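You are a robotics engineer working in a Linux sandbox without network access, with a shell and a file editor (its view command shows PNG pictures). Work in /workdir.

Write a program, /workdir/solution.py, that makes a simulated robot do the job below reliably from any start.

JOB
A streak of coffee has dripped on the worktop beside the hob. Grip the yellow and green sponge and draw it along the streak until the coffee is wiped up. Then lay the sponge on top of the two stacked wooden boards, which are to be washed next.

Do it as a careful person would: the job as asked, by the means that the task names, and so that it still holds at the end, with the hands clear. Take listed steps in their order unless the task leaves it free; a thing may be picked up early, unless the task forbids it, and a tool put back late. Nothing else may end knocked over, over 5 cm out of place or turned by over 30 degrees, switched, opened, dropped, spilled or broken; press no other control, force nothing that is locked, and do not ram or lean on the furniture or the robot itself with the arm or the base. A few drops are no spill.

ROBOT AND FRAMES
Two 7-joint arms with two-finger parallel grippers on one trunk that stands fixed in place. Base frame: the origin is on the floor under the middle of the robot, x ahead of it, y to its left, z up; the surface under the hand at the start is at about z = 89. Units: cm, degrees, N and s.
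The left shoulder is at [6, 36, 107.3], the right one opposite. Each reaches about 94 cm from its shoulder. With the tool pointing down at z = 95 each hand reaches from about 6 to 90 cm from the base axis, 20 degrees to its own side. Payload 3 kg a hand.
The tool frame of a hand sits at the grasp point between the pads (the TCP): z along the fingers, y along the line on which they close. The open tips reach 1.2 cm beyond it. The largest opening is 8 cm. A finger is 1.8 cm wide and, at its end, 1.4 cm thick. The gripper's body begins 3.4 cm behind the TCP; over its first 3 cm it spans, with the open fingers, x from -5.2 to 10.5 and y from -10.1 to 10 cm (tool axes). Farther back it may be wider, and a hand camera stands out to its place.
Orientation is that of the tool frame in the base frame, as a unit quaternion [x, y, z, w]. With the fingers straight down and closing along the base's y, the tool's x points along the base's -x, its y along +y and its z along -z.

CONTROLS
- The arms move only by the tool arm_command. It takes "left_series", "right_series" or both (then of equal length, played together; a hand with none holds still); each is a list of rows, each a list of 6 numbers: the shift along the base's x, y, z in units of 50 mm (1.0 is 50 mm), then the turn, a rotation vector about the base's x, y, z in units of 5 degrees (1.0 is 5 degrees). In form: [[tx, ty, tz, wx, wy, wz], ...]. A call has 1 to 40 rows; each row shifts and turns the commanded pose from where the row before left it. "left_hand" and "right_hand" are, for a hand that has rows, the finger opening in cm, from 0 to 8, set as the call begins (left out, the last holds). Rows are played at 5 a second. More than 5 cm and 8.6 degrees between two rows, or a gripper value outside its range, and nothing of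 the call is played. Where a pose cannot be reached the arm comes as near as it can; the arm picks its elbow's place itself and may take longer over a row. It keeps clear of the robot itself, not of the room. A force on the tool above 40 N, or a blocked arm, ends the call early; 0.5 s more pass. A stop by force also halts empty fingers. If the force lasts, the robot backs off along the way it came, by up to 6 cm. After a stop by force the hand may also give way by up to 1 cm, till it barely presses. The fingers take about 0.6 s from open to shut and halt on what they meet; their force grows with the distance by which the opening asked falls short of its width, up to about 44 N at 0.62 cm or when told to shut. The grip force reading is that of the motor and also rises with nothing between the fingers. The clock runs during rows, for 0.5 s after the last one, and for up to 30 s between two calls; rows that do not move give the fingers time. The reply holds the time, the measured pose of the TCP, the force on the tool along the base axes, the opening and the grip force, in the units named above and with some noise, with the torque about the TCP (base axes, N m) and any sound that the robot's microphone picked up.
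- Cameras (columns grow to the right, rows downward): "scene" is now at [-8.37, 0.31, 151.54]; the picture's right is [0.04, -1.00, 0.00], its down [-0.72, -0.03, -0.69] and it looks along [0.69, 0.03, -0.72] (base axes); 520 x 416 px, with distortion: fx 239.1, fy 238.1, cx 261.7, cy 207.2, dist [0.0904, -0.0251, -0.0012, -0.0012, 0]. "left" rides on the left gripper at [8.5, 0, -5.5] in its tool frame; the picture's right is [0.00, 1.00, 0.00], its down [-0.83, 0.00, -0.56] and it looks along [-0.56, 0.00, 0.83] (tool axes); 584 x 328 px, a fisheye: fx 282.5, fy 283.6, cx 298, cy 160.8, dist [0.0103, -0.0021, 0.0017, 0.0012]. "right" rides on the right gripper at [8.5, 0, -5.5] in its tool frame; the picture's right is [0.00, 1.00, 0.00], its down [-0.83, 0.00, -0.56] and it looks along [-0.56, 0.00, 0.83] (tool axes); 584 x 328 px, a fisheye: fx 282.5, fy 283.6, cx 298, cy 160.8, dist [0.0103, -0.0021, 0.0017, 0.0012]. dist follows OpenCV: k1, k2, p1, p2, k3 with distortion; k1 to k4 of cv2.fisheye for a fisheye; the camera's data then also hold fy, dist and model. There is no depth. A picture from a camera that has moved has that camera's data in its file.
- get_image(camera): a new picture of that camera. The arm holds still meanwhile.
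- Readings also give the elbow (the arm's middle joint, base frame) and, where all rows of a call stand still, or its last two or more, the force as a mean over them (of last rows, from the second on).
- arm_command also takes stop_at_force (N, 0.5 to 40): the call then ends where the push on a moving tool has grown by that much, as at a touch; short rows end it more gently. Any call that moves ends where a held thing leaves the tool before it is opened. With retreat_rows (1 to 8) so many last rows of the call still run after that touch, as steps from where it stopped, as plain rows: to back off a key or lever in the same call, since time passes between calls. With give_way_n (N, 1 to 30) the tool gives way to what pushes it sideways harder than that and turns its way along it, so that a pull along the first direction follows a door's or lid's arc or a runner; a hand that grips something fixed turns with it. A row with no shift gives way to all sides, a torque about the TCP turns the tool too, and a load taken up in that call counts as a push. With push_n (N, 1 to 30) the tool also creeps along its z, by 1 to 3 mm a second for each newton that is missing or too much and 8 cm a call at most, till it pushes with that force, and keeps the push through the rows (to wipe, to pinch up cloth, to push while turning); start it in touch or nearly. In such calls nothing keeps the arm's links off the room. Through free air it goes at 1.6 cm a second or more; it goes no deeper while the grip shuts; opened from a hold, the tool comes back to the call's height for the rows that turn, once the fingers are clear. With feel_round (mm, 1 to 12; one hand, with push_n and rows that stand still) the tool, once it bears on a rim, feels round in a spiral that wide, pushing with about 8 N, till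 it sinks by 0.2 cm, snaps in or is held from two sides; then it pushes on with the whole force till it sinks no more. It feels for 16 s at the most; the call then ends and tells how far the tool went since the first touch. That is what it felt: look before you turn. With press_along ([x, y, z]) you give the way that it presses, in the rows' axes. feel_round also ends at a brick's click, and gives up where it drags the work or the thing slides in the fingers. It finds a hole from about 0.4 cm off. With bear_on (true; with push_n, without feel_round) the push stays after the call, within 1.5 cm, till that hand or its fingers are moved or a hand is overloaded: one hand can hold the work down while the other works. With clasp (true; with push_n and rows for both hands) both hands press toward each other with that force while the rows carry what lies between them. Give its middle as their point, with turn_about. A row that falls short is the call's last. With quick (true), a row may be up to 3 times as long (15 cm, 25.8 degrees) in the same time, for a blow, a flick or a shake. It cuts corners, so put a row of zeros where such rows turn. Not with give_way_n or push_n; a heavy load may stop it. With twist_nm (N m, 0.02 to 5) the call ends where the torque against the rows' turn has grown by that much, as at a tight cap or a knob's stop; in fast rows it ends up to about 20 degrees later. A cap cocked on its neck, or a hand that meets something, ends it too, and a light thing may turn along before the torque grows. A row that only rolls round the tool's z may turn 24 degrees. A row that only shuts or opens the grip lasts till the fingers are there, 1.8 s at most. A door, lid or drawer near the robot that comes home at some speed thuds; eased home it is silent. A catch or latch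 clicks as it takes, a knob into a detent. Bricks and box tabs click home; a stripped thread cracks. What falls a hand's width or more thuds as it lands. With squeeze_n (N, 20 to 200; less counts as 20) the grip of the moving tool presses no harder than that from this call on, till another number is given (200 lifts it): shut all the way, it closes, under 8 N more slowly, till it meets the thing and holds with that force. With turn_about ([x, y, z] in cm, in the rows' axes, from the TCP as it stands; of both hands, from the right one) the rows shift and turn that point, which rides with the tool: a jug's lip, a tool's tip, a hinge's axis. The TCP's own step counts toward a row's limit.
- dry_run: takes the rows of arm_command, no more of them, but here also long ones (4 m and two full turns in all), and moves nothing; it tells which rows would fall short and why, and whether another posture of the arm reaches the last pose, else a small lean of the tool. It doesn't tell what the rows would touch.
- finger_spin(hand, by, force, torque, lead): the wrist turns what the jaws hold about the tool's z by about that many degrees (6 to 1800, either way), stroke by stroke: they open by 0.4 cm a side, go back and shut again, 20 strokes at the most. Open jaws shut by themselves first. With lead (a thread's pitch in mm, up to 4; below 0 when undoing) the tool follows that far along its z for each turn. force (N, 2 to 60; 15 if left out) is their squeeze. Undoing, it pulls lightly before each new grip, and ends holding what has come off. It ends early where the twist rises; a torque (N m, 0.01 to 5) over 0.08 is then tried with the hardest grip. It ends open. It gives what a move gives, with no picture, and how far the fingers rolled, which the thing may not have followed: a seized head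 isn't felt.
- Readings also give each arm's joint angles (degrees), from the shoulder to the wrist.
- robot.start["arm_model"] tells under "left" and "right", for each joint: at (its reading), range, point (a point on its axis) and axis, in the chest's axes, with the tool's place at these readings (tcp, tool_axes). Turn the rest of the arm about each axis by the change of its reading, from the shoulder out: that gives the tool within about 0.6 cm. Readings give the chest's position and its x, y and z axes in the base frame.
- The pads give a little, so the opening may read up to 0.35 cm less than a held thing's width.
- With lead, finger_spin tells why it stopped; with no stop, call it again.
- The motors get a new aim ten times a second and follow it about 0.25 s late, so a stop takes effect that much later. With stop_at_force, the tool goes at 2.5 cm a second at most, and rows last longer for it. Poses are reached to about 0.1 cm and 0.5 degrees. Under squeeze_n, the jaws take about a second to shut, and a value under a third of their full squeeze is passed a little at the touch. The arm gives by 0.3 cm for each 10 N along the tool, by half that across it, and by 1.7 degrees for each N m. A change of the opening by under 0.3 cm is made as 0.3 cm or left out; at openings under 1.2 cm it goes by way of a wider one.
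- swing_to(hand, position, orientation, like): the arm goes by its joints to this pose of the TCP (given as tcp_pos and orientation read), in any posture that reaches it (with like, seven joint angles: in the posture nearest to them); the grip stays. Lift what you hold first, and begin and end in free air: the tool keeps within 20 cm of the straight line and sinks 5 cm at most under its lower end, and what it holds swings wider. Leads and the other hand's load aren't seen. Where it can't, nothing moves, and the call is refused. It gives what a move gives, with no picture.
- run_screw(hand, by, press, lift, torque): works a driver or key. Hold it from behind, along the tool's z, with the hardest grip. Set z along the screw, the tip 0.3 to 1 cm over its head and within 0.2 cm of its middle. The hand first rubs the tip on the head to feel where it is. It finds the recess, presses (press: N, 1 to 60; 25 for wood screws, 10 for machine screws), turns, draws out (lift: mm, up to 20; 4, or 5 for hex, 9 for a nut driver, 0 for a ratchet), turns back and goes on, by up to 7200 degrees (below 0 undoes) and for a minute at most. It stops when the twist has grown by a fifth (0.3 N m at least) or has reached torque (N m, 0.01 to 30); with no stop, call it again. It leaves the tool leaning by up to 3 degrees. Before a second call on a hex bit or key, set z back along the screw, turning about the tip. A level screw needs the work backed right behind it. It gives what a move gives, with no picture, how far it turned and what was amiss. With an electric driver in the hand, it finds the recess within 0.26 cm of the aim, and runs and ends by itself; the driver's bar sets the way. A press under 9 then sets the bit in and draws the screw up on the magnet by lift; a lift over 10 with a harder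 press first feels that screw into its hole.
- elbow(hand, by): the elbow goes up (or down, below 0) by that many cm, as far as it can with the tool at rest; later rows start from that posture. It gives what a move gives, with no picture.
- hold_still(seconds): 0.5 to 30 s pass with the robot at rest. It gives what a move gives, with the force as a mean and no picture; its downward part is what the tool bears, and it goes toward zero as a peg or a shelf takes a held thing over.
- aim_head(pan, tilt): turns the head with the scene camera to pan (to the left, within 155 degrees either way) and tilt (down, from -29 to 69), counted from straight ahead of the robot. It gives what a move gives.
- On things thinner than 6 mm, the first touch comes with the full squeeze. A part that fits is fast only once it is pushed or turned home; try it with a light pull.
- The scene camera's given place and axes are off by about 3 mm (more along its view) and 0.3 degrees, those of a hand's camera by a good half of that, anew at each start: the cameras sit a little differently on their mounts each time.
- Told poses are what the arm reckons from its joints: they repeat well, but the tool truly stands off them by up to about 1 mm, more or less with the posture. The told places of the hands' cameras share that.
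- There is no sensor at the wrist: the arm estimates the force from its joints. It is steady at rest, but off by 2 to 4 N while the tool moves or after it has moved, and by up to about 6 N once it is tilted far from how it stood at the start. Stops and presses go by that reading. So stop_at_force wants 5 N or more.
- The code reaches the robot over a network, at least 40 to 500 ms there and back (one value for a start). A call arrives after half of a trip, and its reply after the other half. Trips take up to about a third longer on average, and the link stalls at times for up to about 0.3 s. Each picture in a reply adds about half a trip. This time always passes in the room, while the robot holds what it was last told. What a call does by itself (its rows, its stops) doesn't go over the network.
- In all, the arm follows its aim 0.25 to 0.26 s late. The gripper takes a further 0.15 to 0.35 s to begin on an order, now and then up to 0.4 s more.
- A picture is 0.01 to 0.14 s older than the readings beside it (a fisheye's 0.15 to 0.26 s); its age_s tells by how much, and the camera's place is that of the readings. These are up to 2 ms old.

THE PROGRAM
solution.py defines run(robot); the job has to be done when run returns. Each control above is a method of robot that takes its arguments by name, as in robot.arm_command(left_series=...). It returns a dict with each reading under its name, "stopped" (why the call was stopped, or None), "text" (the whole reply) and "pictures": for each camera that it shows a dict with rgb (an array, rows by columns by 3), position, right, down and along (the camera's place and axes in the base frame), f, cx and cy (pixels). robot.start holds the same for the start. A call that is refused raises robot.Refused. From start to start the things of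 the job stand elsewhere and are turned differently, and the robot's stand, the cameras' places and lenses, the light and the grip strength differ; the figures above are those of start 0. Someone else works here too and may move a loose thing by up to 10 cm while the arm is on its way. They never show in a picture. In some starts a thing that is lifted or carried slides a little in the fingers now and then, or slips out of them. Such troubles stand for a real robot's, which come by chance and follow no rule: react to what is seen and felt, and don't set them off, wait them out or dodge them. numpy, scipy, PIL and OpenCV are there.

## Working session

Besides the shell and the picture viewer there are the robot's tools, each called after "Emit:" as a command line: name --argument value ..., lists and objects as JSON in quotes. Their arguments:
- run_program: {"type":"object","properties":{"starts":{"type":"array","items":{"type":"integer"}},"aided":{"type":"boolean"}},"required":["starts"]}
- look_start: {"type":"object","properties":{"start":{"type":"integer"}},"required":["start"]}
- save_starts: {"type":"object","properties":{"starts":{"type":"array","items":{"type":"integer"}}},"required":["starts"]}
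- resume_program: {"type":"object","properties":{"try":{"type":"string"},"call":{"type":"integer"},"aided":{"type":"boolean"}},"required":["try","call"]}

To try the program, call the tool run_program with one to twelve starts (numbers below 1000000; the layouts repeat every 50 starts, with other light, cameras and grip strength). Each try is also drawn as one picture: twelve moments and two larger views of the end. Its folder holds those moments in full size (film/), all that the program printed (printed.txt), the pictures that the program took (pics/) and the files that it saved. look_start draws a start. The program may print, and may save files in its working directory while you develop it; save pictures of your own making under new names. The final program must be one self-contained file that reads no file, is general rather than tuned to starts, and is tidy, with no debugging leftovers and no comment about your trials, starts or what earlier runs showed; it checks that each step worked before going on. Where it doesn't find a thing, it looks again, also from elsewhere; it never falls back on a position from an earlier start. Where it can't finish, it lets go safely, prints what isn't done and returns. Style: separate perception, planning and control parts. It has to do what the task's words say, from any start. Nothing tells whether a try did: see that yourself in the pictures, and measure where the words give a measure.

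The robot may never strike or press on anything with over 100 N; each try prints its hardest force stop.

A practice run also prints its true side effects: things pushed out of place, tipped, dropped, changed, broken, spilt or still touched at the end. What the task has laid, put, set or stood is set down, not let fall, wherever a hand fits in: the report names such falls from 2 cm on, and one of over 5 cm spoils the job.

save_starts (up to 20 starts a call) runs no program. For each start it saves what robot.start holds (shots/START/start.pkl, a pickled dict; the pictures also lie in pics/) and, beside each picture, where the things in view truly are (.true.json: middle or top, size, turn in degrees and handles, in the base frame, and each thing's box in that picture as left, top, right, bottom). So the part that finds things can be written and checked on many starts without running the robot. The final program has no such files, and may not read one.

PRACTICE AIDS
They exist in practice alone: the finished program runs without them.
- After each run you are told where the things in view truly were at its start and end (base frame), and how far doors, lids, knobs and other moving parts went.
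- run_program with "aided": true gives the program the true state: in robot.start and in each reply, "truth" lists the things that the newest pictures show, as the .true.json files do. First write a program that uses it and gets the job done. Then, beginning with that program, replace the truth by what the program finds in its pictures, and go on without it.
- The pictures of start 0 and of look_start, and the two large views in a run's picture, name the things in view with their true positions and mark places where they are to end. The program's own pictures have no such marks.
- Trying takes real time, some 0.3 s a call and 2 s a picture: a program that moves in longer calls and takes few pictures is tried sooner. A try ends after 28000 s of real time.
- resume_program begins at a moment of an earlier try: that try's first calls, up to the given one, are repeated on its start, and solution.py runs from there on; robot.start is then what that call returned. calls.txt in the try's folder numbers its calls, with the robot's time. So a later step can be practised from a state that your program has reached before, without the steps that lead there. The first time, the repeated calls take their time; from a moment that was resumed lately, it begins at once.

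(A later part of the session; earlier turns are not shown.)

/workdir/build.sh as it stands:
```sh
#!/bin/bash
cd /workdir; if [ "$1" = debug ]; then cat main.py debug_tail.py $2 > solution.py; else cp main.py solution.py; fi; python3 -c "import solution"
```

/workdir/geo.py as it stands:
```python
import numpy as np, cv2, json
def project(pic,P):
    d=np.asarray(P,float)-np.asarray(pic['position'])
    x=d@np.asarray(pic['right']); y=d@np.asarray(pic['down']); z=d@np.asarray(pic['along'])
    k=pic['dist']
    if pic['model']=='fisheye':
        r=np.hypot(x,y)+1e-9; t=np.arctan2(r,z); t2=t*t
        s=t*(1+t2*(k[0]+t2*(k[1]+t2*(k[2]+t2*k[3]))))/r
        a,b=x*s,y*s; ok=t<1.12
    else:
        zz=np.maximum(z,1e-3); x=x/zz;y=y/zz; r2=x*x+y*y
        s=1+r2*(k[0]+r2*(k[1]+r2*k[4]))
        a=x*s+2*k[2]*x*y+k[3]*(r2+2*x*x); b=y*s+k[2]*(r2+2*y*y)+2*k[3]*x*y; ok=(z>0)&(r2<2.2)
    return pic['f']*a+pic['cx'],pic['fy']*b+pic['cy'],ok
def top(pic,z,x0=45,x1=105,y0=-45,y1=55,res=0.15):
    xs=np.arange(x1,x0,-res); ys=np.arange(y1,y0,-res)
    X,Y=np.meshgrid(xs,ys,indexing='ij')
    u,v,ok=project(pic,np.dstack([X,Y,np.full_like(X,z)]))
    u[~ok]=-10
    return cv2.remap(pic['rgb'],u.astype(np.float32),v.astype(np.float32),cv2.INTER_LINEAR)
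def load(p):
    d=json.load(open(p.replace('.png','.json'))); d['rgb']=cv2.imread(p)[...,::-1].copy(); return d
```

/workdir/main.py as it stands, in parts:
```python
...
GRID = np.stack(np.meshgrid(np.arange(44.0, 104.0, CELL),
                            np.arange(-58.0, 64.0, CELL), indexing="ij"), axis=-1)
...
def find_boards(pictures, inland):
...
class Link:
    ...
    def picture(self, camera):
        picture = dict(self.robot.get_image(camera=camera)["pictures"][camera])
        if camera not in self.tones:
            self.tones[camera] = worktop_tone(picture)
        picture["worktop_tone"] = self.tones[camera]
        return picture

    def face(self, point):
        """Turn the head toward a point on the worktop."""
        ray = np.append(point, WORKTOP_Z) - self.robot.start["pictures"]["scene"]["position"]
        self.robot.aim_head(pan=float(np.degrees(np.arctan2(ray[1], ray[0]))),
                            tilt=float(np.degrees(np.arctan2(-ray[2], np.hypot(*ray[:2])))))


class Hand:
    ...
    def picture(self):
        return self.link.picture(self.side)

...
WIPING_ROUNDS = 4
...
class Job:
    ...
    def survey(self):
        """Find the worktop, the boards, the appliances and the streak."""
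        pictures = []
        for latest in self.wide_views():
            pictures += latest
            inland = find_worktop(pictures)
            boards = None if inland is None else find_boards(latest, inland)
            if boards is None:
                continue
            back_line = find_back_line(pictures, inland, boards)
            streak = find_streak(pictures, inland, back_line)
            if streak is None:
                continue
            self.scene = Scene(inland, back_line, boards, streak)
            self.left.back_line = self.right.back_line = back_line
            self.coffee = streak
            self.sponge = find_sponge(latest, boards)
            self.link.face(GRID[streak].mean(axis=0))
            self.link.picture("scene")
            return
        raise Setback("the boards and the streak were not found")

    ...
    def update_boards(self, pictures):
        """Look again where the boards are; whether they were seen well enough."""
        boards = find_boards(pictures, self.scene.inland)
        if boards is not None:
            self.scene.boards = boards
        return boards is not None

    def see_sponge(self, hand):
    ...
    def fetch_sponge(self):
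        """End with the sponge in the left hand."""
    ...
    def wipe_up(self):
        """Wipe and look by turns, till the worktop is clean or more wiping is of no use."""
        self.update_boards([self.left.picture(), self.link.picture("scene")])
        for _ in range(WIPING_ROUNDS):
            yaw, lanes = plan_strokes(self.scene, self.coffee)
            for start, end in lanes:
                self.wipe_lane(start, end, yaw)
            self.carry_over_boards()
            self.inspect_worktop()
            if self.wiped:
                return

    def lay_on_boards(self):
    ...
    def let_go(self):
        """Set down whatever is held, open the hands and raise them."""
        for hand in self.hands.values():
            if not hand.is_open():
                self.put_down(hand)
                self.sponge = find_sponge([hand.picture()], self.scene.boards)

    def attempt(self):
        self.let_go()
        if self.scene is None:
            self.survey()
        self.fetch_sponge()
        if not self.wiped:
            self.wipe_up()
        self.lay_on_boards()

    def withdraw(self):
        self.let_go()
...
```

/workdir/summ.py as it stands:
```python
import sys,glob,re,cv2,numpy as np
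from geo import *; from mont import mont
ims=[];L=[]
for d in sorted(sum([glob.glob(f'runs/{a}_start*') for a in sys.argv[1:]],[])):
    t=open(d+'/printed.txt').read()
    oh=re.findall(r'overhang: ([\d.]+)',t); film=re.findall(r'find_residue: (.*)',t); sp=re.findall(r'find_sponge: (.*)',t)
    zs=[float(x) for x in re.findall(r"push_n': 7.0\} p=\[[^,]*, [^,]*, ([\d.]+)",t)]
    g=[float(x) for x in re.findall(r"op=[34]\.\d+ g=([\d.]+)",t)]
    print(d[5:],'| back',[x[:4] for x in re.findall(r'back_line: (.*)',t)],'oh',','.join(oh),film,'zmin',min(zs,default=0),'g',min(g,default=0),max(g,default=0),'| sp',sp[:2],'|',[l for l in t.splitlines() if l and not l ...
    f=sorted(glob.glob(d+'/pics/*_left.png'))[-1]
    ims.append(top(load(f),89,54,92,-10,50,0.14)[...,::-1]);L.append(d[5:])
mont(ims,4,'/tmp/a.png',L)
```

```bash
cd /workdir && python3 summ.py 010; for d in runs/010_start*; do echo $d; grep -E 'find_boards|find_sponge|Setback|INJECT' $d/printed.txt | sed 's/  > find_//' | tr '\n' ';' ; echo; done; grep -c 'left the tool' runs/010_start*/printed.txt
```

```text
010_start368 | back ['87.2'] oh 4.9,4.7,4.8,4.8,4.8,4.7,4.7 ['cells 0 film -0.0021'] zmin 90.59 g 0.0 9.0 | sp ['[ 67.89 -18.79] -15.1 89.0', 'None'] | ['INJECT belief off by 10 cm toward 45.0', 'Setback: the sponge is no longer where it was.', 'Setback: INJECTED drop.', 'Done: the coffee is wiped up and the sponge lies on the boards.'] 
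010_start419 | back ['87.4'] oh 4.7,4.9,4.9,4.7,4.8,4.6,4.7 ['cells 0 film -0.0001'] zmin 90.82 g 0.0 9.1 | sp ['[ 73.21 -24.3 ] 16.4 89.0', '[ 73.42 -24.14] 17.6 89.0'] | ['INJECT belief off by 10 cm toward 0.0', 'Setback: INJECTED drop.', 'Done: the coffee is wiped up and the sponge lies on the boards.'] 
010_start502 | back ['82.4'] oh 5.0,4.9,4.9,5.0,5.0,5.0,5.0 ['cells 0 film 0.0017'] zmin 90.81 g 0.0 9.6 | sp ['[ 64.11 -30.19] 4.0 89.0', '[ 64.13 -30.06] 4.3 89.0'] | ['INJECT belief off by 10 cm toward 225.0', 'Setback: INJECTED drop.', 'Done: the coffee is wiped up and the sponge lies on the boards.'] 
010_start607 | back ['87.0'] oh 4.7,5.0,5.0,5.1,5.1,5.1,5.0 ['cells 0 film -0.0028'] zmin 90.96 g 0.1 9.0 | sp ['[ 67.95 -25.19] -4.1 89.0', '[ 68.31 -25.13] -4.4 89.0'] | ['INJECT belief off by 10 cm toward 225.0', 'Setback: INJECTED drop.', 'Done: the coffee is wiped up and the sponge lies on the boards.'] 
010_start815 | back ['82.0'] oh 4.7,5.0,5.0,5.0,5.0,5.0,5.0 ['cells 0 film 0.0014'] zmin 90.74 g 0.1 9.6 | sp ['[ 64.88 -29.23] 46.6 89.0', '[ 65.04 -28.95] 46.5 89.0'] | ['INJECT belief off by 10 cm toward 0.0', 'Setback: INJECTED drop.', 'Done: the coffee is wiped up and the sponge lies on the boards.'] 
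010_start917 | back ['82.6'] oh 5.0,4.6,4.7,4.8,4.8,4.7,4.8 ['cells 0 film -0.0039'] zmin 90.63 g 0.0 10.9 | sp ['[ 59.62 -18.84] 74.8 89.0', '[ 59.69 -19.3 ] 74.9 89.0'] | ['INJECT belief off by 10 cm toward 90.0', 'Setback: INJECTED drop.', 'Done: the coffee is wiped up and the sponge lies on the boards.'] 
runs/010_start368
boards: [78.02 27.94] 1.7;sponge: [ 67.89 -18.79] -15.1 89.0;INJECT belief off by 10 cm toward 45.0;sponge: None;Setback: the sponge is no longer where it was.;boards: [78.18 27.82] 1.4;sponge: [ 67.9  -18.82] -15.9 89.0;sponge: [ 68.09 -18.91] -15.2 89.0;sponge: [ 68.19 -18.94] -15.3 89.0;sponge: [66.71 -7.61] -0.3 89.0;sponge: [66.74 -7.71] -0.4 89.0;sponge: [66.72 -7.75] -0.6 89.0;boards: None;Setback: INJECTED drop.;sponge: [72.9   2.68] 0.7 89.0;sponge: [72.9   2.64] 0.8 89.0;sponge: [73.01  2.64] 0.9 89.0;boards: [79.23 28.07] 2.7;boards: [77.47 27.99] 1.0;boards: [78.23 27.9 ] 0.2;sponge: [77.4  27.86] 0.9 91.4;
runs/010_start419
boards: [78.46 32.61] 1.3;sponge: [ 73.21 -24.3 ] 16.4 89.0;INJECT belief off by 10 cm toward 0.0;sponge: [ 73.42 -24.14] 17.6 89.0;sponge: [ 73.39 -24.22] 17.9 89.0;sponge: [ 73.5  -24.18] 17.8 89.0;sponge: [68.46 -5.48] -0.6 89.0;sponge: [68.74 -5.47] -0.6 89.0;sponge: [68.81 -5.53] -0.5 89.0;boards: None;Setback: INJECTED drop.;sponge: [73.12  7.21] -0.2 89.0;sponge: [73.11  7.21] -0.2 89.0;sponge: [73.21  7.25] -0.2 89.0;boards: [79.91 32.75] -1.4;boards: [78.09 32.99] 1.2;boards: [78.59 32.71] -0.1;sponge: [78.08 32.84] 0.6 91.4;
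runs/010_start502
boards: [73.02 33.01] 0.7;sponge: [ 64.11 -30.19] 4.0 89.0;INJECT belief off by 10 cm toward 225.0;sponge: [ 64.13 -30.06] 4.3 89.0;sponge: [ 64.1  -30.07] 3.9 89.0;sponge: [ 64.17 -30.05] 4.0 89.0;sponge: [63.56 -5.  ] -0.2 89.0;sponge: [63.5  -4.97] -0.0 89.0;sponge: [63.65 -4.99] -0.4 89.0;boards: None;Setback: INJECTED drop.;sponge: [67.99  7.82] 1.0 89.0;sponge: [68.01  7.83] 1.0 89.0;sponge: [68.12  7.87] 1.1 89.0;boards: [74.59 33.9 ] 0.0;boards: [73.5  32.65] -1.2;boards: [73.07 33.17] 0.1;sponge: [73.31 32.65] -1.9 91.4;
runs/010_start607
boards: [78.02 27.87] 1.5;sponge: [ 67.95 -25.19] -4.1 89.0;INJECT belief off by 10 cm toward 225.0;sponge: [ 68.31 -25.13] -4.4 89.0;sponge: [ 68.2  -25.12] -4.2 89.0;sponge: [ 68.26 -25.11] -4.4 89.0;sponge: [66.53 -7.99] 0.1 89.0;sponge: [66.59 -7.74] 0.4 89.0;sponge: [66.71 -7.7 ] -0.1 89.0;boards: None;Setback: INJECTED drop.;sponge: [72.71  2.71] -1.0 89.0;sponge: [72.72  2.76] -0.9 89.0;sponge: [72.91  2.68] -0.7 89.0;boards: [79.55 27.71] 5.3;boards: [77.69 28.18] 2.0;boards: [77.98 27.99] -0.5;sponge: [77.6 28.2] 1.6 91.4;
runs/010_start815
boards: [73.06 27.71] 1.2;sponge: [ 64.88 -29.23] 46.6 89.0;INJECT belief off by 10 cm toward 0.0;sponge: [ 65.04 -28.95] 46.5 89.0;sponge: [ 65.09 -29.07] 46.5 89.0;sponge: [ 65.07 -29.01] 46.1 89.0;sponge: [ 63.69 -10.3 ] -0.1 89.0;sponge: [ 63.3  -10.36] -0.1 89.0;sponge: [ 63.42 -10.29] -0.3 89.0;boards: None;Setback: INJECTED drop.;sponge: [68.03  2.19] 1.6 89.0;sponge: [68.09  2.19] 1.4 89.0;sponge: [68.14  2.19] 1.4 89.0;boards: [73.61 28.31] 0.7;boards: [72.96 27.67] -0.2;boards: [73.05 27.93] 0.3;sponge: [72.77 27.64] -0.3 91.4;
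runs/010_start917
boards: [73.67 32.84] 0.6;sponge: [ 59.62 -18.84] 74.8 89.0;INJECT belief off by 10 cm toward 90.0;sponge: [ 59.69 -19.3 ] 74.9 89.0;sponge: [ 59.68 -18.69] 74.6 89.0;sponge: [ 59.66 -18.62] 74.6 89.0;sponge: [63.61 -5.04] -0.0 89.0;sponge: [63.61 -5.05] -0.3 89.0;sponge: [63.71 -5.  ] -0.0 89.0;boards: None;Setback: INJECTED drop.;sponge: [68.44  7.69] 1.0 89.0;sponge: [68.37  7.66] 0.7 89.0;sponge: [68.51  7.72] 0.7 89.0;boards: [72.25 32.82] 0.1;boards: [72.51 32.65] -1.9;boards: [73.42 33.08] 0.2;sponge: [72.44 32.69] -2.1 91.4;
runs/010_start368/printed.txt:0
runs/010_start419/printed.txt:6
runs/010_start502/printed.txt:1
runs/010_start607/printed.txt:0
runs/010_start815/printed.txt:1
runs/010_start917/printed.txt:2
```

View /tmp/a.png

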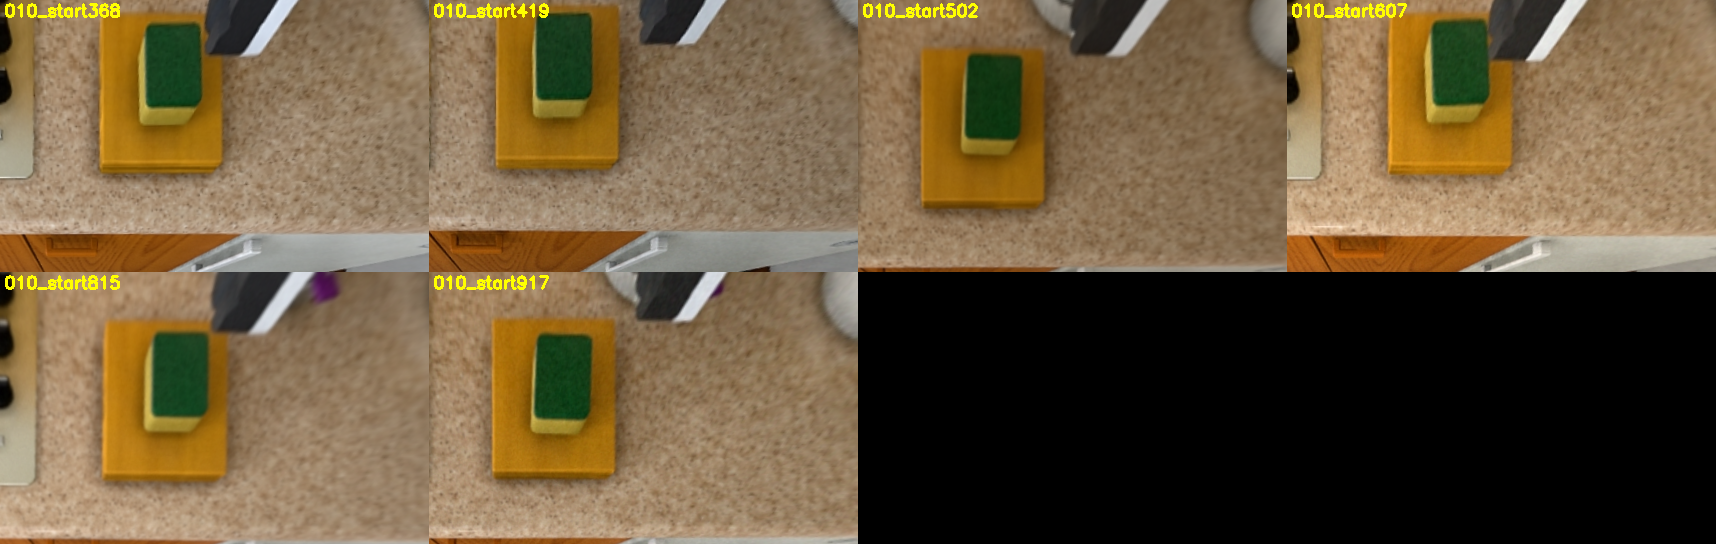

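```bash
cd /workdir && grep -v '^$' runs/010_start419/printed.txt | cut -c1-175 | sed -n 8,100p
```

```text
     8.4 left  n=3 {} p=[55.95, 40.0, 114.93] yaw=-0 F=[1.3, -1.2, 0.4] op=8.0 g=0.1  
    11.2 right n=9 {} p=[76.07, -24.55, 101.01] yaw=47 F=[-0.2, -0.8, -0.4] op=8.0 g=0.0  
  > find_sponge: [ 73.42 -24.14] 17.6 89.0
    13.6 right n=5 {} p=[73.4, -24.22, 101.05] yaw=17 F=[-0.6, 0.0, -1.5] op=8.0 g=0.1  
  > find_sponge: [ 73.39 -24.22] 17.9 89.0
    15.7 right n=3 {} p=[73.41, -24.16, 95.94] yaw=18 F=[-0.3, -0.5, -0.5] op=8.0 g=0.1  
  > find_sponge: [ 73.5  -24.18] 17.8 89.0
    19.6 right n=12 {'stop_at_force': 6.0} p=[73.39, -24.19, 91.14] yaw=18 F=[-0.6, 0.4, -0.7] op=8.0 g=0.1  
    21.3 right n=5 {'right_hand': 3.6} p=[73.4, -24.2, 91.25] yaw=18 F=[-0.7, 0.3, -0.4] op=3.92 g=7.1 stopped in row 1 (right hand): the held thing left the tool; the command
    23.2 right n=5 {} p=[73.4, -24.2, 91.27] yaw=18 F=[-0.7, 0.4, -0.2] op=3.58 g=8.4  
    24.4 right n=2 {} p=[73.39, -24.2, 93.01] yaw=18 F=[-0.7, -0.6, -1.3] op=3.58 g=9.0  
  > sponge_overhang: 4.7
    27.8 right n=11 {} p=[68.48, -5.4, 92.94] yaw=-0 F=[0.0, 0.1, -0.9] op=3.58 g=8.0  
    29.6 right n=5 {'stop_at_force': 6.0} p=[68.41, -5.37, 91.12] yaw=-0 F=[0.2, 0.8, 1.2] op=3.58 g=9.1  
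    32.0 right n=5 {'right_hand': 8.0} p=[68.43, -5.36, 91.04] yaw=-0 F=[0.3, 0.5, -0.7] op=7.96 g=0.1  
    34.0 right n=6 {} p=[68.42, -5.38, 100.98] yaw=-0 F=[0.0, -1.3, -0.1] op=7.96 g=0.0  
  > find_sponge: [68.46 -5.48] -0.6 89.0
    38.4 right n=15 {} p=[54.02, -43.94, 114.91] yaw=-0 F=[-1.2, 0.6, -0.2] op=7.96 g=0.1  
    42.6 left  n=17 {} p=[68.46, -5.39, 101.11] yaw=-0 F=[-1.4, 0.8, 0.7] op=8.0 g=0.0  
  > find_sponge: [68.74 -5.47] -0.6 89.0
    44.8 left  n=3 {} p=[68.78, -5.52, 95.88] yaw=-0 F=[-0.4, -0.1, 0.6] op=8.0 g=0.0  
  > find_sponge: [68.81 -5.53] -0.5 89.0
    48.6 left  n=12 {'stop_at_force': 6.0} p=[68.86, -5.52, 91.25] yaw=-1 F=[-0.2, -0.7, 1.2] op=8.0 g=0.1  
    50.0 left  n=5 {'left_hand': 3.6} p=[68.84, -5.51, 91.33] yaw=-1 F=[-0.5, -0.6, 1.4] op=3.64 g=8.6 stopped in row 2 (left hand): the held thing left the tool; the commande
    50.7 left  n=5 {} p=[68.84, -5.53, 91.4] yaw=-1 F=[-0.6, -0.6, 1.7] op=2.92 g=12.8 stopped in row 1 (left hand): the held thing left the tool; the commanded pose is now th
    51.8 left  n=5 {'left_hand': 3.6} p=[68.84, -5.53, 91.45] yaw=-1 F=[-0.5, -0.5, 1.2] op=2.9 g=12.6 stopped in row 3 (left hand): the held thing left the tool; the commande
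    53.1 left  n=5 {} p=[68.84, -5.54, 91.47] yaw=-1 F=[-0.3, -0.6, 0.5] op=3.7 g=7.9 stopped in row 4 (left hand): the held thing left the tool; the commanded pose is now the
    54.3 left  n=2 {} p=[68.81, -5.53, 93.02] yaw=-1 F=[0.0, 0.1, -0.5] op=3.74 g=7.9  
  > sponge_overhang: 4.9
  > find_boards: None
  > sponge_overhang: 4.9
    57.6 left  n=4 {} p=[73.16, -1.04, 92.97] yaw=-1 F=[-0.2, -0.7, -0.2] op=3.74 g=7.7  
    59.4 left  n=5 {'stop_at_force': 6.0} p=[73.15, -1.06, 91.38] yaw=-1 F=[-0.1, 0.6, 2.5] op=3.74 g=8.0  
    61.5 left  n=7 {'push_n': 7.0} p=[73.15, -1.03, 91.06] yaw=-1 F=[-0.8, 0.4, 5.6] op=3.75 g=8.0  
    64.1 left  n=9 {'push_n': 7.0} p=[73.25, 7.42, 90.91] yaw=-1 F=[0.0, -4.8, 6.7] op=3.75 g=8.7  
    67.1 left  n=5 {'left_hand': 8.0} p=[73.23, 7.35, 91.02] yaw=-1 F=[0.2, -0.6, 1.0] op=8.0 g=0.0  
    68.3 left  n=2 {} p=[73.22, 7.63, 94.06] yaw=-1 F=[0.5, 0.5, -0.9] op=8.0 g=0.1  
    70.7 left  n=5 {'left_hand': 3.6} p=[73.24, 7.63, 94.05] yaw=-1 F=[0.1, 0.4, -0.8] op=3.55 g=0.0  
Setback: INJECTED drop.
    73.1 left  n=5 {'left_hand': 8.0} p=[73.24, 7.63, 94.05] yaw=-1 F=[0.1, 0.4, -0.9] op=7.96 g=0.1  
    74.7 left  n=4 {} p=[73.23, 7.64, 101.0] yaw=-1 F=[-0.1, -0.3, -0.7] op=7.96 g=0.1  
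  > find_sponge: [73.12  7.21] -0.2 89.0
    76.4 left  n=1 {} p=[73.17, 7.24, 101.03] yaw=-0 F=[0.3, 1.4, 0.4] op=7.96 g=0.1  
  > find_sponge: [73.11  7.21] -0.2 89.0
    78.6 left  n=3 {} p=[73.1, 7.2, 95.88] yaw=-0 F=[-0.2, 0.7, 1.1] op=7.96 g=0.1  
  > find_sponge: [73.21  7.25] -0.2 89.0
    82.5 left  n=12 {'stop_at_force': 6.0} p=[73.05, 7.19, 91.34] yaw=-0 F=[-0.6, -0.4, 2.2] op=7.96 g=0.0  
    84.3 left  n=5 {'left_hand': 3.6} p=[73.06, 7.18, 91.39] yaw=-0 F=[-1.0, -0.4, 3.5] op=2.92 g=12.4 stopped in row 3 (left hand): the held thing left the tool; the commande
    86.0 left  n=5 {} p=[73.07, 7.2, 91.41] yaw=-0 F=[-1.0, -0.4, 2.3] op=3.67 g=8.0  
    87.4 left  n=2 {} p=[73.05, 7.22, 92.96] yaw=-0 F=[-1.2, -0.8, -0.8] op=3.67 g=8.8  
  > sponge_overhang: 4.7
  > find_boards: [79.91 32.75] -1.4
  > sponge_overhang: 4.8
    91.4 left  n=5 {} p=[73.13, -0.94, 92.95] yaw=-0 F=[-0.7, 0.9, 0.5] op=3.67 g=7.9  
    93.2 left  n=5 {'stop_at_force': 6.0} p=[73.11, -1.05, 91.46] yaw=-1 F=[-0.3, 0.4, 3.2] op=3.69 g=8.0  
    95.4 left  n=7 {'push_n': 7.0} p=[73.15, -1.06, 91.17] yaw=-1 F=[-0.9, 0.4, 6.7] op=3.69 g=8.9  
    99.8 left  n=18 {'push_n': 7.0} p=[73.27, 15.96, 90.97] yaw=-1 F=[0.6, -4.5, 6.6] op=3.7 g=8.9  
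   104.0 left  n=17 {'push_n': 7.0} p=[73.27, -0.58, 90.87] yaw=-0 F=[-0.7, 5.2, 7.4] op=3.7 g=9.0  
   108.2 left  n=17 {'push_n': 7.0} p=[73.15, 15.87, 90.84] yaw=-1 F=[-0.9, -5.4, 6.9] op=3.7 g=8.7  
   112.4 left  n=17 {'push_n': 7.0} p=[73.22, -0.57, 90.83] yaw=-0 F=[-0.6, 4.6, 7.4] op=3.7 g=8.6  
   116.6 left  n=17 {'push_n': 7.0} p=[73.12, 15.92, 90.82] yaw=-1 F=[0.9, -3.8, 5.4] op=3.7 g=8.8  
   118.4 left  n=5 {} p=[73.11, 16.11, 95.26] yaw=-1 F=[-0.3, 0.7, -0.8] op=3.67 g=8.0  
  > sponge_overhang: 4.6
   121.6 left  n=10 {} p=[79.94, 32.74, 95.35] yaw=-1 F=[-0.2, -0.2, 0.4] op=3.67 g=8.3  
   125.6 right n=15 {} p=[71.13, -3.25, 107.09] yaw=-0 F=[-0.2, -1.1, -0.8] op=7.96 g=0.1  
  > find_residue: cells 0 film -0.0001
  > find_boards: [78.09 32.99] 1.2
   131.2 right n=15 {} p=[54.05, -44.11, 115.08] yaw=-0 F=[0.1, 0.2, 1.2] op=7.96 g=0.0  
  > sponge_overhang: 4.7
   133.0 left  n=2 {} p=[78.0, 33.02, 95.36] yaw=1 F=[0.1, 0.7, -0.4] op=3.67 g=8.8  
   134.9 left  n=5 {'stop_at_force': 6.0} p=[78.1, 32.99, 93.61] yaw=1 F=[-0.9, 1.0, 3.7] op=3.69 g=8.6  
   137.3 left  n=5 {'left_hand': 8.0} p=[78.08, 32.99, 93.44] yaw=1 F=[-0.5, 1.2, 1.0] op=7.96 g=0.0  
   139.2 left  n=6 {} p=[78.05, 32.97, 103.41] yaw=1 F=[0.2, 0.1, -0.1] op=7.96 g=0.0  
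   141.1 left  n=4 {} p=[73.02, 28.98, 113.04] yaw=-0 F=[0.9, 0.3, -0.1] op=7.96 g=0.0  
  > find_boards: [78.59 32.71] -0.1
  > find_sponge: [78.08 32.84] 0.6 91.4
   144.5 left  n=7 {} p=[56.01, 40.0, 115.04] yaw=0 F=[0.3, 0.5, -1.1] op=7.96 g=0.1  
Done: the coffee is wiped up and the sponge lies on the boards.
```

```bash
cd /workdir && python3 - <<'EOF'
s=open('main.py').read()
s=s.replace('''        self.update_boards([self.left.picture(), self.link.picture("scene")])
        for _ in range(WIPING_ROUNDS):''','''        for _ in range(WIPING_ROUNDS):''')
s=s.replace('''    def attempt(self):
        self.let_go()
        if self.scene is None:
            self.survey()
        self.fetch_sponge()
        if not self.wiped:
            self.wipe_up()
        self.lay_on_boards()
''','''    def attempt(self):
        """Do what is still to be done, from whatever state a setback has left."""
        if self.scene is None:
            self.survey()
        self.let_go()
        self.fetch_sponge()
        if not self.wiped:
            self.wipe_up()
        self.lay_on_boards()     # also the safe place to let go if some coffee won't come off
''')
s=s.replace('''        """Look again where the boards are; whether they were seen well enough."""
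        boards = find_boards(pictures, self.scene.inland)
        if boards is not None:
            self.scene.boards = boards
        return boards is not None
''','''        """Take over the boards' place from new pictures, if these show them well."""
        boards = find_boards(pictures, self.scene.inland)
        if boards is not None:
            self.scene.boards = boards
''')
s=s.replace('''            self.link.face(GRID[streak].mean(axis=0))
            self.link.picture("scene")
''','''            self.link.face(GRID[streak].mean(axis=0))
            self.link.picture("scene")       # learns the worktop's tone while little hides it
''')
open('main.py','w').write(s)
EOF
./build.sh; cmp main.py solution.py && python3 -m pyflakes solution.py 2>&1 | head; awk 'length>100' solution.py; grep -n 'update_boards\|print' solution.py; wc -l solution.py; md5sum solution.py
```

```text
python3.13: No module named pyflakes
47:    """The footprint of a thing that lies on a surface at height `level`."""
596:            self.update_boards(pictures)
602:    def update_boards(self, pictures):
739:        self.update_boards([picture, self.left.picture(), self.link.picture("scene")])
763:        self.update_boards([picture])
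799:            print(f"Setback: {trouble}.")
803:        print(f"The hands are not withdrawn: {trouble}.")
805:        print("Not done: the coffee is not wiped up.")
807:        print("Not done: the sponge is not laid on the boards.")
809:        print("Done: the coffee is wiped up and the sponge lies on the boards.")
809 solution.py
2c9b78e1d2da86da8d0eaaa980a66c65  solution.py
```

Emit:
run_program --starts '[20,21,22,23,24,25]'

```text
start 20: the program ran to its end; ended at 92 s after 55 calls; force stops 0; side effects: none; picture: runs/011_start20/film.png
truly, at the start (base frame, cm): sponge middle [74.3, -18.2, 90.6]; wooden board middle [78.0, 38.0, 90.8], turned 180.0 degrees; wooden board middle [78.0, 38.0, 89.6], turned 180.0 degrees; kettle switch middle [90.3, 19.2, 92.8], turned to 0.0 degrees (shut 0.0, open 14.0); coffee filter basket middle [94.6, -7.2, 113.2], turned to 0.0 degrees (shut 0.0, open 105.0); ignition button middle [73.2, 60.2, 89.7], slid to -0.0 (shut 0.0, open 0.2); kettle middle [97.4, 23.1, 101.4], turned 168.0 degrees; kettle lid middle [100.2, 22.5, 112.2], turned to -0.0 degrees (shut 0.0, open 82.0); front right burner knob middle [79.5, 60.2, 90.5], turned to 0.0 degrees (shut 0.0, open 170.0); coffee jug middle [94.0, -5.4, 99.8], turned 106.0 degrees
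truly, at the end (base frame, cm): sponge middle [78.5, 37.7, 93.0]; wooden board middle [78.0, 38.0, 90.8], turned 180.0 degrees; wooden board middle [78.0, 38.0, 89.6], turned 180.0 degrees; ignition button middle [73.2, 60.2, 89.7], slid to -0.0 (shut 0.0, open 0.2); front right burner knob middle [79.5, 60.2, 90.5], turned to 0.0 degrees (shut 0.0, open 170.0); front left burner knob middle [86.5, 60.2, 90.5], turned to 0.0 degrees (shut 0.0, open 170.0)
truly, parts that move: kettle switch turns from 0 (shut) to 14 (open) degrees: 0 at the start, 0 to 0 on the way, 0 at the end; coffee filter basket turns from 0 (shut) to 105 (open) degrees: 0 at the start, 0 to 0 on the way, 0 at the end; ignition button slides from 0 (shut) to 2 (open) mm: -0 at the start, -0 to -0 on the way, -0 at the end; kettle lid turns from 0 (shut) to 82 (open) degrees: -0 at the start, -0 to -0 on the way, -0 at the end; front right burner knob turns from 0 (shut) to 170 (open) degrees: 0 at the start, 0 to 0 on the way, 0 at the end; front left burner knob turns from 0 (shut) to 170 (open) degrees: 0 at the start, 0 to 0 on the way, 0 at the end; coffee maker tank lid turns from 0 (shut) to 100 (open) degrees: -0 at the start, -0 to -0 on the way, -0 at the end; back right burner knob turns from 0 (shut) to 170 (open) degrees: 0 at the start, 0 to 0 on the way, 0 at the end
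Done: the coffee is wiped up and the sponge lies on the boards.

start 21: the program ran to its end; ended at 106 s after 54 calls; force stops 0; side effects: none; picture: runs/011_start21/film.png
truly, at the start (base frame, cm): sponge middle [70.0, -23.6, 90.6]; wooden board middle [73.0, 38.0, 90.8], turned 180.0 degrees; wooden board middle [73.0, 38.0, 89.6], turned 180.0 degrees; coffee filter basket middle [89.6, -7.2, 113.2], turned to 0.0 degrees (shut 0.0, open 105.0); kettle switch middle [85.3, 19.2, 92.8], turned to 0.0 degrees (shut 0.0, open 14.0); kettle lid middle [95.2, 22.5, 112.2], turned to -0.0 degrees (shut 0.0, open 82.0); coffee jug middle [89.0, -5.4, 99.8], turned 106.0 degrees; kettle middle [92.4, 23.1, 101.4], turned 168.0 degrees; ignition button middle [68.2, 60.2, 89.7], slid to -0.0 (shut 0.0, open 0.2); front right burner knob middle [74.5, 60.2, 90.5], turned to 0.0 degrees (shut 0.0, open 170.0); front left burner knob middle [81.5, 60.2, 90.5], turned to 0.0 degrees (shut 0.0, open 170.0); kettle base middle [95.5, 22.5, 90.1], turned 168.0 degrees; coffee maker middle [94.8, -6.4, 104.5], turned -166.0 degrees; coffee maker tank lid middle [102.5, -4.4, 119.5], turned to -0.0 degrees (shut 0.0, open 100.0)
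truly, at the end (base frame, cm): sponge middle [72.8, 37.6, 93.0]; wooden board middle [73.0, 38.0, 90.8], turned 180.0 degrees; wooden board middle [73.0, 38.0, 89.6], turned 180.0 degrees; ignition button middle [68.2, 60.2, 89.7], slid to -0.0 (shut 0.0, open 0.2); front right burner knob middle [74.5, 60.2, 90.5], turned to 0.0 degrees (shut 0.0, open 170.0); front left burner knob middle [81.5, 60.2, 90.5], turned to 0.0 degrees (shut 0.0, open 170.0); kettle switch middle [85.3, 19.2, 92.8], turned to 0.0 degrees (shut 0.0, open 14.0); kettle lid middle [95.2, 22.5, 112.2], turned to -0.0 degrees (shut 0.0, open 82.0); kettle middle [92.4, 23.1, 101.4], turned 168.0 degrees
truly, parts that move: coffee filter basket turns from 0 (shut) to 105 (open) degrees: 0 at the start, 0 to 0 on the way, 0 at the end; kettle switch turns from 0 (shut) to 14 (open) degrees: 0 at the start, 0 to 0 on the way, 0 at the end; kettle lid turns from 0 (shut) to 82 (open) degrees: -0 at the start, -0 to -0 on the way, -0 at the end; ignition button slides from 0 (shut) to 2 (open) mm: -0 at the start, -0 to -0 on the way, -0 at the end; front right burner knob turns from 0 (shut) to 170 (open) degrees: 0 at the start, 0 to 0 on the way, 0 at the end; front left burner knob turns from 0 (shut) to 170 (open) degrees: 0 at the start, 0 to 0 on the way, 0 at the end; coffee maker tank lid turns from 0 (shut) to 100 (open) degrees: -0 at the start, -0 to -0 on the way, -0 at the end; back right burner knob turns from 0 (shut) to 170 (open) degrees: 0 at the start, 0 to 0 on the way, 0 at the end
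Done: the coffee is wiped up and the sponge lies on the boards.

start 22: the program ran to its end; ended at 108 s after 55 calls; force stops 0; side effects: none; picture: runs/011_start22/film.png
truly, at the start (base frame, cm): sponge middle [61.4, -26.1, 90.6]; wooden board middle [73.0, 38.0, 90.8], turned 180.0 degrees; wooden board middle [73.0, 38.0, 89.6], turned 180.0 degrees; coffee filter basket middle [89.6, -7.2, 113.2], turned to 0.0 degrees (shut 0.0, open 105.0); coffee jug middle [89.0, -5.4, 99.8], turned 106.0 degrees; ignition button middle [68.2, 60.2, 89.7], slid to -0.0 (shut 0.0, open 0.2); kettle switch middle [85.3, 19.2, 92.8], turned to 0.0 degrees (shut 0.0, open 14.0); front right burner knob middle [74.5, 60.2, 90.5], turned to 0.0 degrees (shut 0.0, open 170.0); kettle lid middle [95.2, 22.5, 112.2], turned to -0.0 degrees (shut 0.0, open 82.0); kettle middle [92.4, 23.1, 101.4], turned 168.0 degrees
truly, at the end (base frame, cm): sponge middle [72.9, 37.6, 93.0]; wooden board middle [73.0, 38.0, 90.8], turned 180.0 degrees; wooden board middle [73.0, 38.0, 89.6], turned 180.0 degrees; ignition button middle [68.2, 60.2, 89.7], slid to -0.0 (shut 0.0, open 0.2); front right burner knob middle [74.5, 60.2, 90.5], turned to 0.0 degrees (shut 0.0, open 170.0); front left burner knob middle [81.5, 60.2, 90.5], turned to 0.0 degrees (shut 0.0, open 170.0); kettle switch middle [85.3, 19.2, 92.8], turned to 0.0 degrees (shut 0.0, open 14.0); kettle lid middle [95.2, 22.5, 112.2], turned to -0.0 degrees (shut 0.0, open 82.0); kettle middle [92.4, 23.1, 101.4], turned 168.0 degrees
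truly, parts that move: coffee filter basket turns from 0 (shut) to 105 (open) degrees: 0 at the start, 0 to 0 on the way, 0 at the end; ignition button slides from 0 (shut) to 2 (open) mm: -0 at the start, -0 to -0 on the way, -0 at the end; kettle switch turns from 0 (shut) to 14 (open) degrees: 0 at the start, 0 to 0 on the way, 0 at the end; front right burner knob turns from 0 (shut) to 170 (open) degrees: 0 at the start, 0 to 0 on the way, 0 at the end; kettle lid turns from 0 (shut) to 82 (open) degrees: -0 at the start, -0 to -0 on the way, -0 at the end; front left burner knob turns from 0 (shut) to 170 (open) degrees: 0 at the start, 0 to 0 on the way, 0 at the end; coffee maker tank lid turns from 0 (shut) to 100 (open) degrees: -0 at the start, -0 to -0 on the way, -0 at the end; back right burner knob turns from 0 (shut) to 170 (open) degrees: 0 at the start, 0 to 0 on the way, 0 at the end
Done: the coffee is wiped up and the sponge lies on the boards.

start 23: the program ran to its end; ended at 113 s after 76 calls; force stops 0; side effects: none; picture: runs/011_start23/film.png
truly, at the start (base frame, cm): sponge middle [63.2, -30.2, 90.6]; wooden board middle [73.0, 33.0, 90.8], turned -180.0 degrees; wooden board middle [73.0, 33.0, 89.6], turned -180.0 degrees; coffee filter basket middle [89.6, -12.2, 113.2], turned to 0.0 degrees (shut 0.0, open 105.0); ignition button middle [68.2, 55.2, 89.7], slid to -0.0 (shut 0.0, open 0.2); coffee jug middle [89.0, -10.4, 99.8], turned 106.0 degrees; front right burner knob middle [74.5, 55.2, 90.5], turned to 0.0 degrees (shut 0.0, open 170.0); kettle switch middle [85.3, 14.2, 92.8], turned to 0.0 degrees (shut 0.0, open 14.0); front left burner knob middle [81.5, 55.2, 90.5], turned to 0.0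 degrees (shut 0.0, open 170.0)
truly, at the end (base frame, cm): sponge middle [73.5, 33.1, 93.0]; wooden board middle [73.0, 33.0, 90.8], turned 180.0 degrees; wooden board middle [73.0, 33.0, 89.6], turned 180.0 degrees; ignition button middle [68.2, 55.2, 89.7], slid to -0.0 (shut 0.0, open 0.2); front right burner knob middle [74.5, 55.2, 90.5], turned to 0.0 degrees (shut 0.0, open 170.0); front left burner knob middle [81.5, 55.2, 90.5], turned to 0.0 degrees (shut 0.0, open 170.0); back right burner knob middle [88.5, 55.2, 90.5], turned to 0.0 degrees (shut 0.0, open 170.0); kettle switch middle [85.3, 14.2, 92.8], turned to 0.0 degrees (shut 0.0, open 14.0)
truly, parts that move: coffee filter basket turns from 0 (shut) to 105 (open) degrees: 0 at the start, 0 to 0 on the way, 0 at the end; ignition button slides from 0 (shut) to 2 (open) mm: -0 at the start, -0 to -0 on the way, -0 at the end; front right burner knob turns from 0 (shut) to 170 (open) degrees: 0 at the start, 0 to 0 on the way, 0 at the end; kettle switch turns from 0 (shut) to 14 (open) degrees: 0 at the start, 0 to 0 on the way, 0 at the end; front left burner knob turns from 0 (shut) to 170 (open) degrees: 0 at the start, 0 to 0 on the way, 0 at the end; kettle lid turns from 0 (shut) to 82 (open) degrees: -0 at the start, -0 to -0 on the way, -0 at the end; back right burner knob turns from 0 (shut) to 170 (open) degrees: 0 at the start, 0 to 0 on the way, 0 at the end; coffee maker tank lid turns from 0 (shut) to 100 (open) degrees: -0 at the start, -0 to -0 on the way, -0 at the end
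Setback: a stroke was cut short.
Done: the coffee is wiped up and the sponge lies on the boards.

start 24: the program ran to its end; ended at 97 s after 56 calls; force stops 0; side effects: none; picture: runs/011_start24/film.png
truly, at the start (base frame, cm): sponge middle [68.9, -19.3, 90.6]; wooden board middle [73.0, 33.0, 90.8], turned 180.0 degrees; coffee filter basket middle [89.6, -12.2, 113.2], turned to 0.0 degrees (shut 0.0, open 105.0); wooden board middle [73.0, 33.0, 89.6], turned 180.0 degrees; coffee jug middle [89.0, -10.4, 99.8], turned 106.0 degrees; ignition button middle [68.2, 55.2, 89.7], slid to -0.0 (shut 0.0, open 0.2); front right burner knob middle [74.5, 55.2, 90.5], turned to 0.0 degrees (shut 0.0, open 170.0)
truly, at the end (base frame, cm): sponge middle [73.7, 32.9, 93.0]; wooden board middle [73.0, 33.0, 90.8], turned 180.0 degrees; wooden board middle [73.0, 33.0, 89.6], turned 180.0 degrees; ignition button middle [68.2, 55.2, 89.7], slid to -0.0 (shut 0.0, open 0.2); front right burner knob middle [74.5, 55.2, 90.5], turned to 0.0 degrees (shut 0.0, open 170.0); front left burner knob middle [81.5, 55.2, 90.5], turned to 0.0 degrees (shut 0.0, open 170.0); back right burner knob middle [88.5, 55.2, 90.5], turned to 0.0 degrees (shut 0.0, open 170.0); kettle switch middle [85.3, 14.2, 92.8], turned to 0.0 degrees (shut 0.0, open 14.0)
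truly, parts that move: coffee filter basket turns from 0 (shut) to 105 (open) degrees: 0 at the start, 0 to 0 on the way, 0 at the end; ignition button slides from 0 (shut) to 2 (open) mm: -0 at the start, -0 to -0 on the way, -0 at the end; front right burner knob turns from 0 (shut) to 170 (open) degrees: 0 at the start, 0 to 0 on the way, 0 at the end; coffee maker tank lid turns from 0 (shut) to 100 (open) degrees: -0 at the start, -0 to -0 on the way, -0 at the end; front left burner knob turns from 0 (shut) to 170 (open) degrees: 0 at the start, 0 to 0 on the way, 0 at the end; kettle lid turns from 0 (shut) to 82 (open) degrees: -0 at the start, -0 to -0 on the way, -0 at the end; kettle switch turns from 0 (shut) to 14 (open) degrees: 0 at the start, 0 to 0 on the way, 0 at the end; back right burner knob turns from 0 (shut) to 170 (open) degrees: 0 at the start, 0 to 0 on the way, 0 at the end
Done: the coffee is wiped up and the sponge lies on the boards.

start 25: the program ran to its end; ended at 100 s after 54 calls; force stops 0; side effects: none; picture: runs/011_start25/film.png
truly, at the start (base frame, cm): sponge middle [68.7, -10.4, 90.6]; wooden board middle [73.0, 28.0, 90.8], turned 180.0 degrees; coffee filter basket middle [89.6, -17.2, 113.2], turned to 0.0 degrees (shut 0.0, open 105.0); coffee jug middle [89.0, -15.4, 99.8], turned 106.0 degrees; wooden board middle [73.0, 28.0, 89.6], turned 180.0 degrees; ignition button middle [68.2, 50.2, 89.7], slid to -0.0 (shut 0.0, open 0.2); coffee maker tank lid middle [102.5, -14.4, 119.5], turned to -0.0 degrees (shut 0.0, open 100.0); coffee maker middle [94.8, -16.4, 104.5], turned -166.0 degrees; kettle switch middle [85.3, 9.2, 92.8], turned to 0.0 degrees (shut 0.0, open 14.0);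 front right burner knob middle [74.5, 50.2, 90.5], turned to 0.0 degrees (shut 0.0, open 170.0); kettle lid middle [95.2, 12.5, 112.2], turned to -0.0 degrees (shut 0.0, open 82.0)
truly, at the end (base frame, cm): sponge middle [72.8, 27.9, 93.0]; wooden board middle [73.0, 28.0, 90.8], turned 180.0 degrees; ignition button middle [68.2, 50.2, 89.7], slid to -0.0 (shut 0.0, open 0.2); front right burner knob middle [74.5, 50.2, 90.5], turned to 0.0 degrees (shut 0.0, open 170.0); wooden board middle [73.0, 28.0, 89.6], turned 180.0 degrees; front left burner knob middle [81.5, 50.2, 90.5], turned to 0.0 degrees (shut 0.0, open 170.0); back right burner knob middle [88.5, 50.2, 90.5], turned to 0.0 degrees (shut 0.0, open 170.0); coffee filter basket middle [89.6, -17.2, 113.2], turned to 0.0 degrees (shut 0.0, open 105.0)
truly, parts that move: coffee filter basket turns from 0 (shut) to 105 (open) degrees: 0 at the start, 0 to 0 on the way, 0 at the end; ignition button slides from 0 (shut) to 2 (open) mm: -0 at the start, -0 to -0 on the way, -0 at the end; coffee maker tank lid turns from 0 (shut) to 100 (open) degrees: -0 at the start, -0 to -0 on the way, -0 at the end; kettle switch turns from 0 (shut) to 14 (open) degrees: 0 at the start, 0 to 0 on the way, 0 at the end; front right burner knob turns from 0 (shut) to 170 (open) degrees: 0 at the start, 0 to 0 on the way, 0 at the end; kettle lid turns from 0 (shut) to 82 (open) degrees: -0 at the start, -0 to -0 on the way, -0 at the end; front left burner knob turns from 0 (shut) to 170 (open) degrees: 0 at the start, 0 to 0 on the way, 0 at the end; back right burner knob turns from 0 (shut) to 170 (open) degrees: 0 at the start, 0 to 0 on the way, 0 at the end
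Done: the coffee is wiped up and the sponge lies on the boards.
```

```bash
cd /workdir && cut -c1-260 runs/011_start23/calls.txt | sed -n 25,80p; ls runs/011_start23 runs/011_start23/film runs/011_start23/pics
```

```text
25 34.4 s get_image
26 35.8 s arm_command
27 35.8 s get_image
28 39.0 s arm_command
29 41.4 s arm_command
30 42.4 s arm_command
31 42.4 s get_image
32 42.5 s get_image
33 43.9 s arm_command
34 45.4 s arm_command
35 47.4 s arm_command
36 48.8 s arm_command
37 50.0 s arm_command
38 51.3 s arm_command
39 52.1 s arm_command
40 54.2 s arm_command
41 56.0 s arm_command
42 56.0 s get_image
43 57.0 s arm_command
44 57.1 s get_image
45 58.5 s arm_command
46 58.5 s get_image
47 61.7 s arm_command
48 63.3 s arm_command
49 64.2 s arm_command
50 65.2 s arm_command
51 65.2 s get_image
52 65.3 s get_image
53 66.7 s arm_command
54 68.2 s arm_command
55 70.7 s arm_command
56 74.9 s arm_command
57 79.0 s arm_command
58 83.0 s arm_command
59 87.0 s arm_command
60 90.9 s arm_command
61 92.5 s arm_command
62 92.5 s get_image
63 95.1 s arm_command
64 98.7 s arm_command
65 98.7 s get_image
66 98.8 s get_image
67 98.9 s get_image
68 103.0 s arm_command
69 103.0 s get_image
70 103.8 s arm_command
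71 105.5 s arm_command
72 107.7 s arm_command
73 109.5 s arm_command
74 110.8 s arm_command
75 110.9 s get_image
76 113.3 s arm_command
runs/011_start23:
calls.txt
film
film.png
pics
printed.txt
solution.py

runs/011_start23/film:
00_0s.png
01_12s.png
02_18s.png
03_31s.png
04_41s.png
05_54s.png
06_62s.png
07_75s.png
08_91s.png
09_99s.png
10_106s.png
11_113s.png

runs/011_start23/pics:
000_left.json
000_left.png
000_right.json
000_right.png
000_scene.json
000_scene.png
003_left.json
003_left.png
004_right.json
004_right.png
006_scene.json
006_scene.png
009_right.json
009_right.png
011_right.json
011_right.png
019_right.json
019_right.png
025_right.json
025_right.png
029_left.json
029_left.png
032_left.json
032_left.png
037_left.json
037_left.png
038_left.json
038_left.png
050_left.json
050_left.png
052_left.json
052_left.png
054_left.json
054_left.png
060_left.json
060_left.png
061_left.json
061_left.png
075_left.json
075_left.png
079_right.json
079_right.png
080_left.json
080_left.png
081_scene.json
081_scene.png
083_left.json
083_left.png
090_left.json
090_left.png
```

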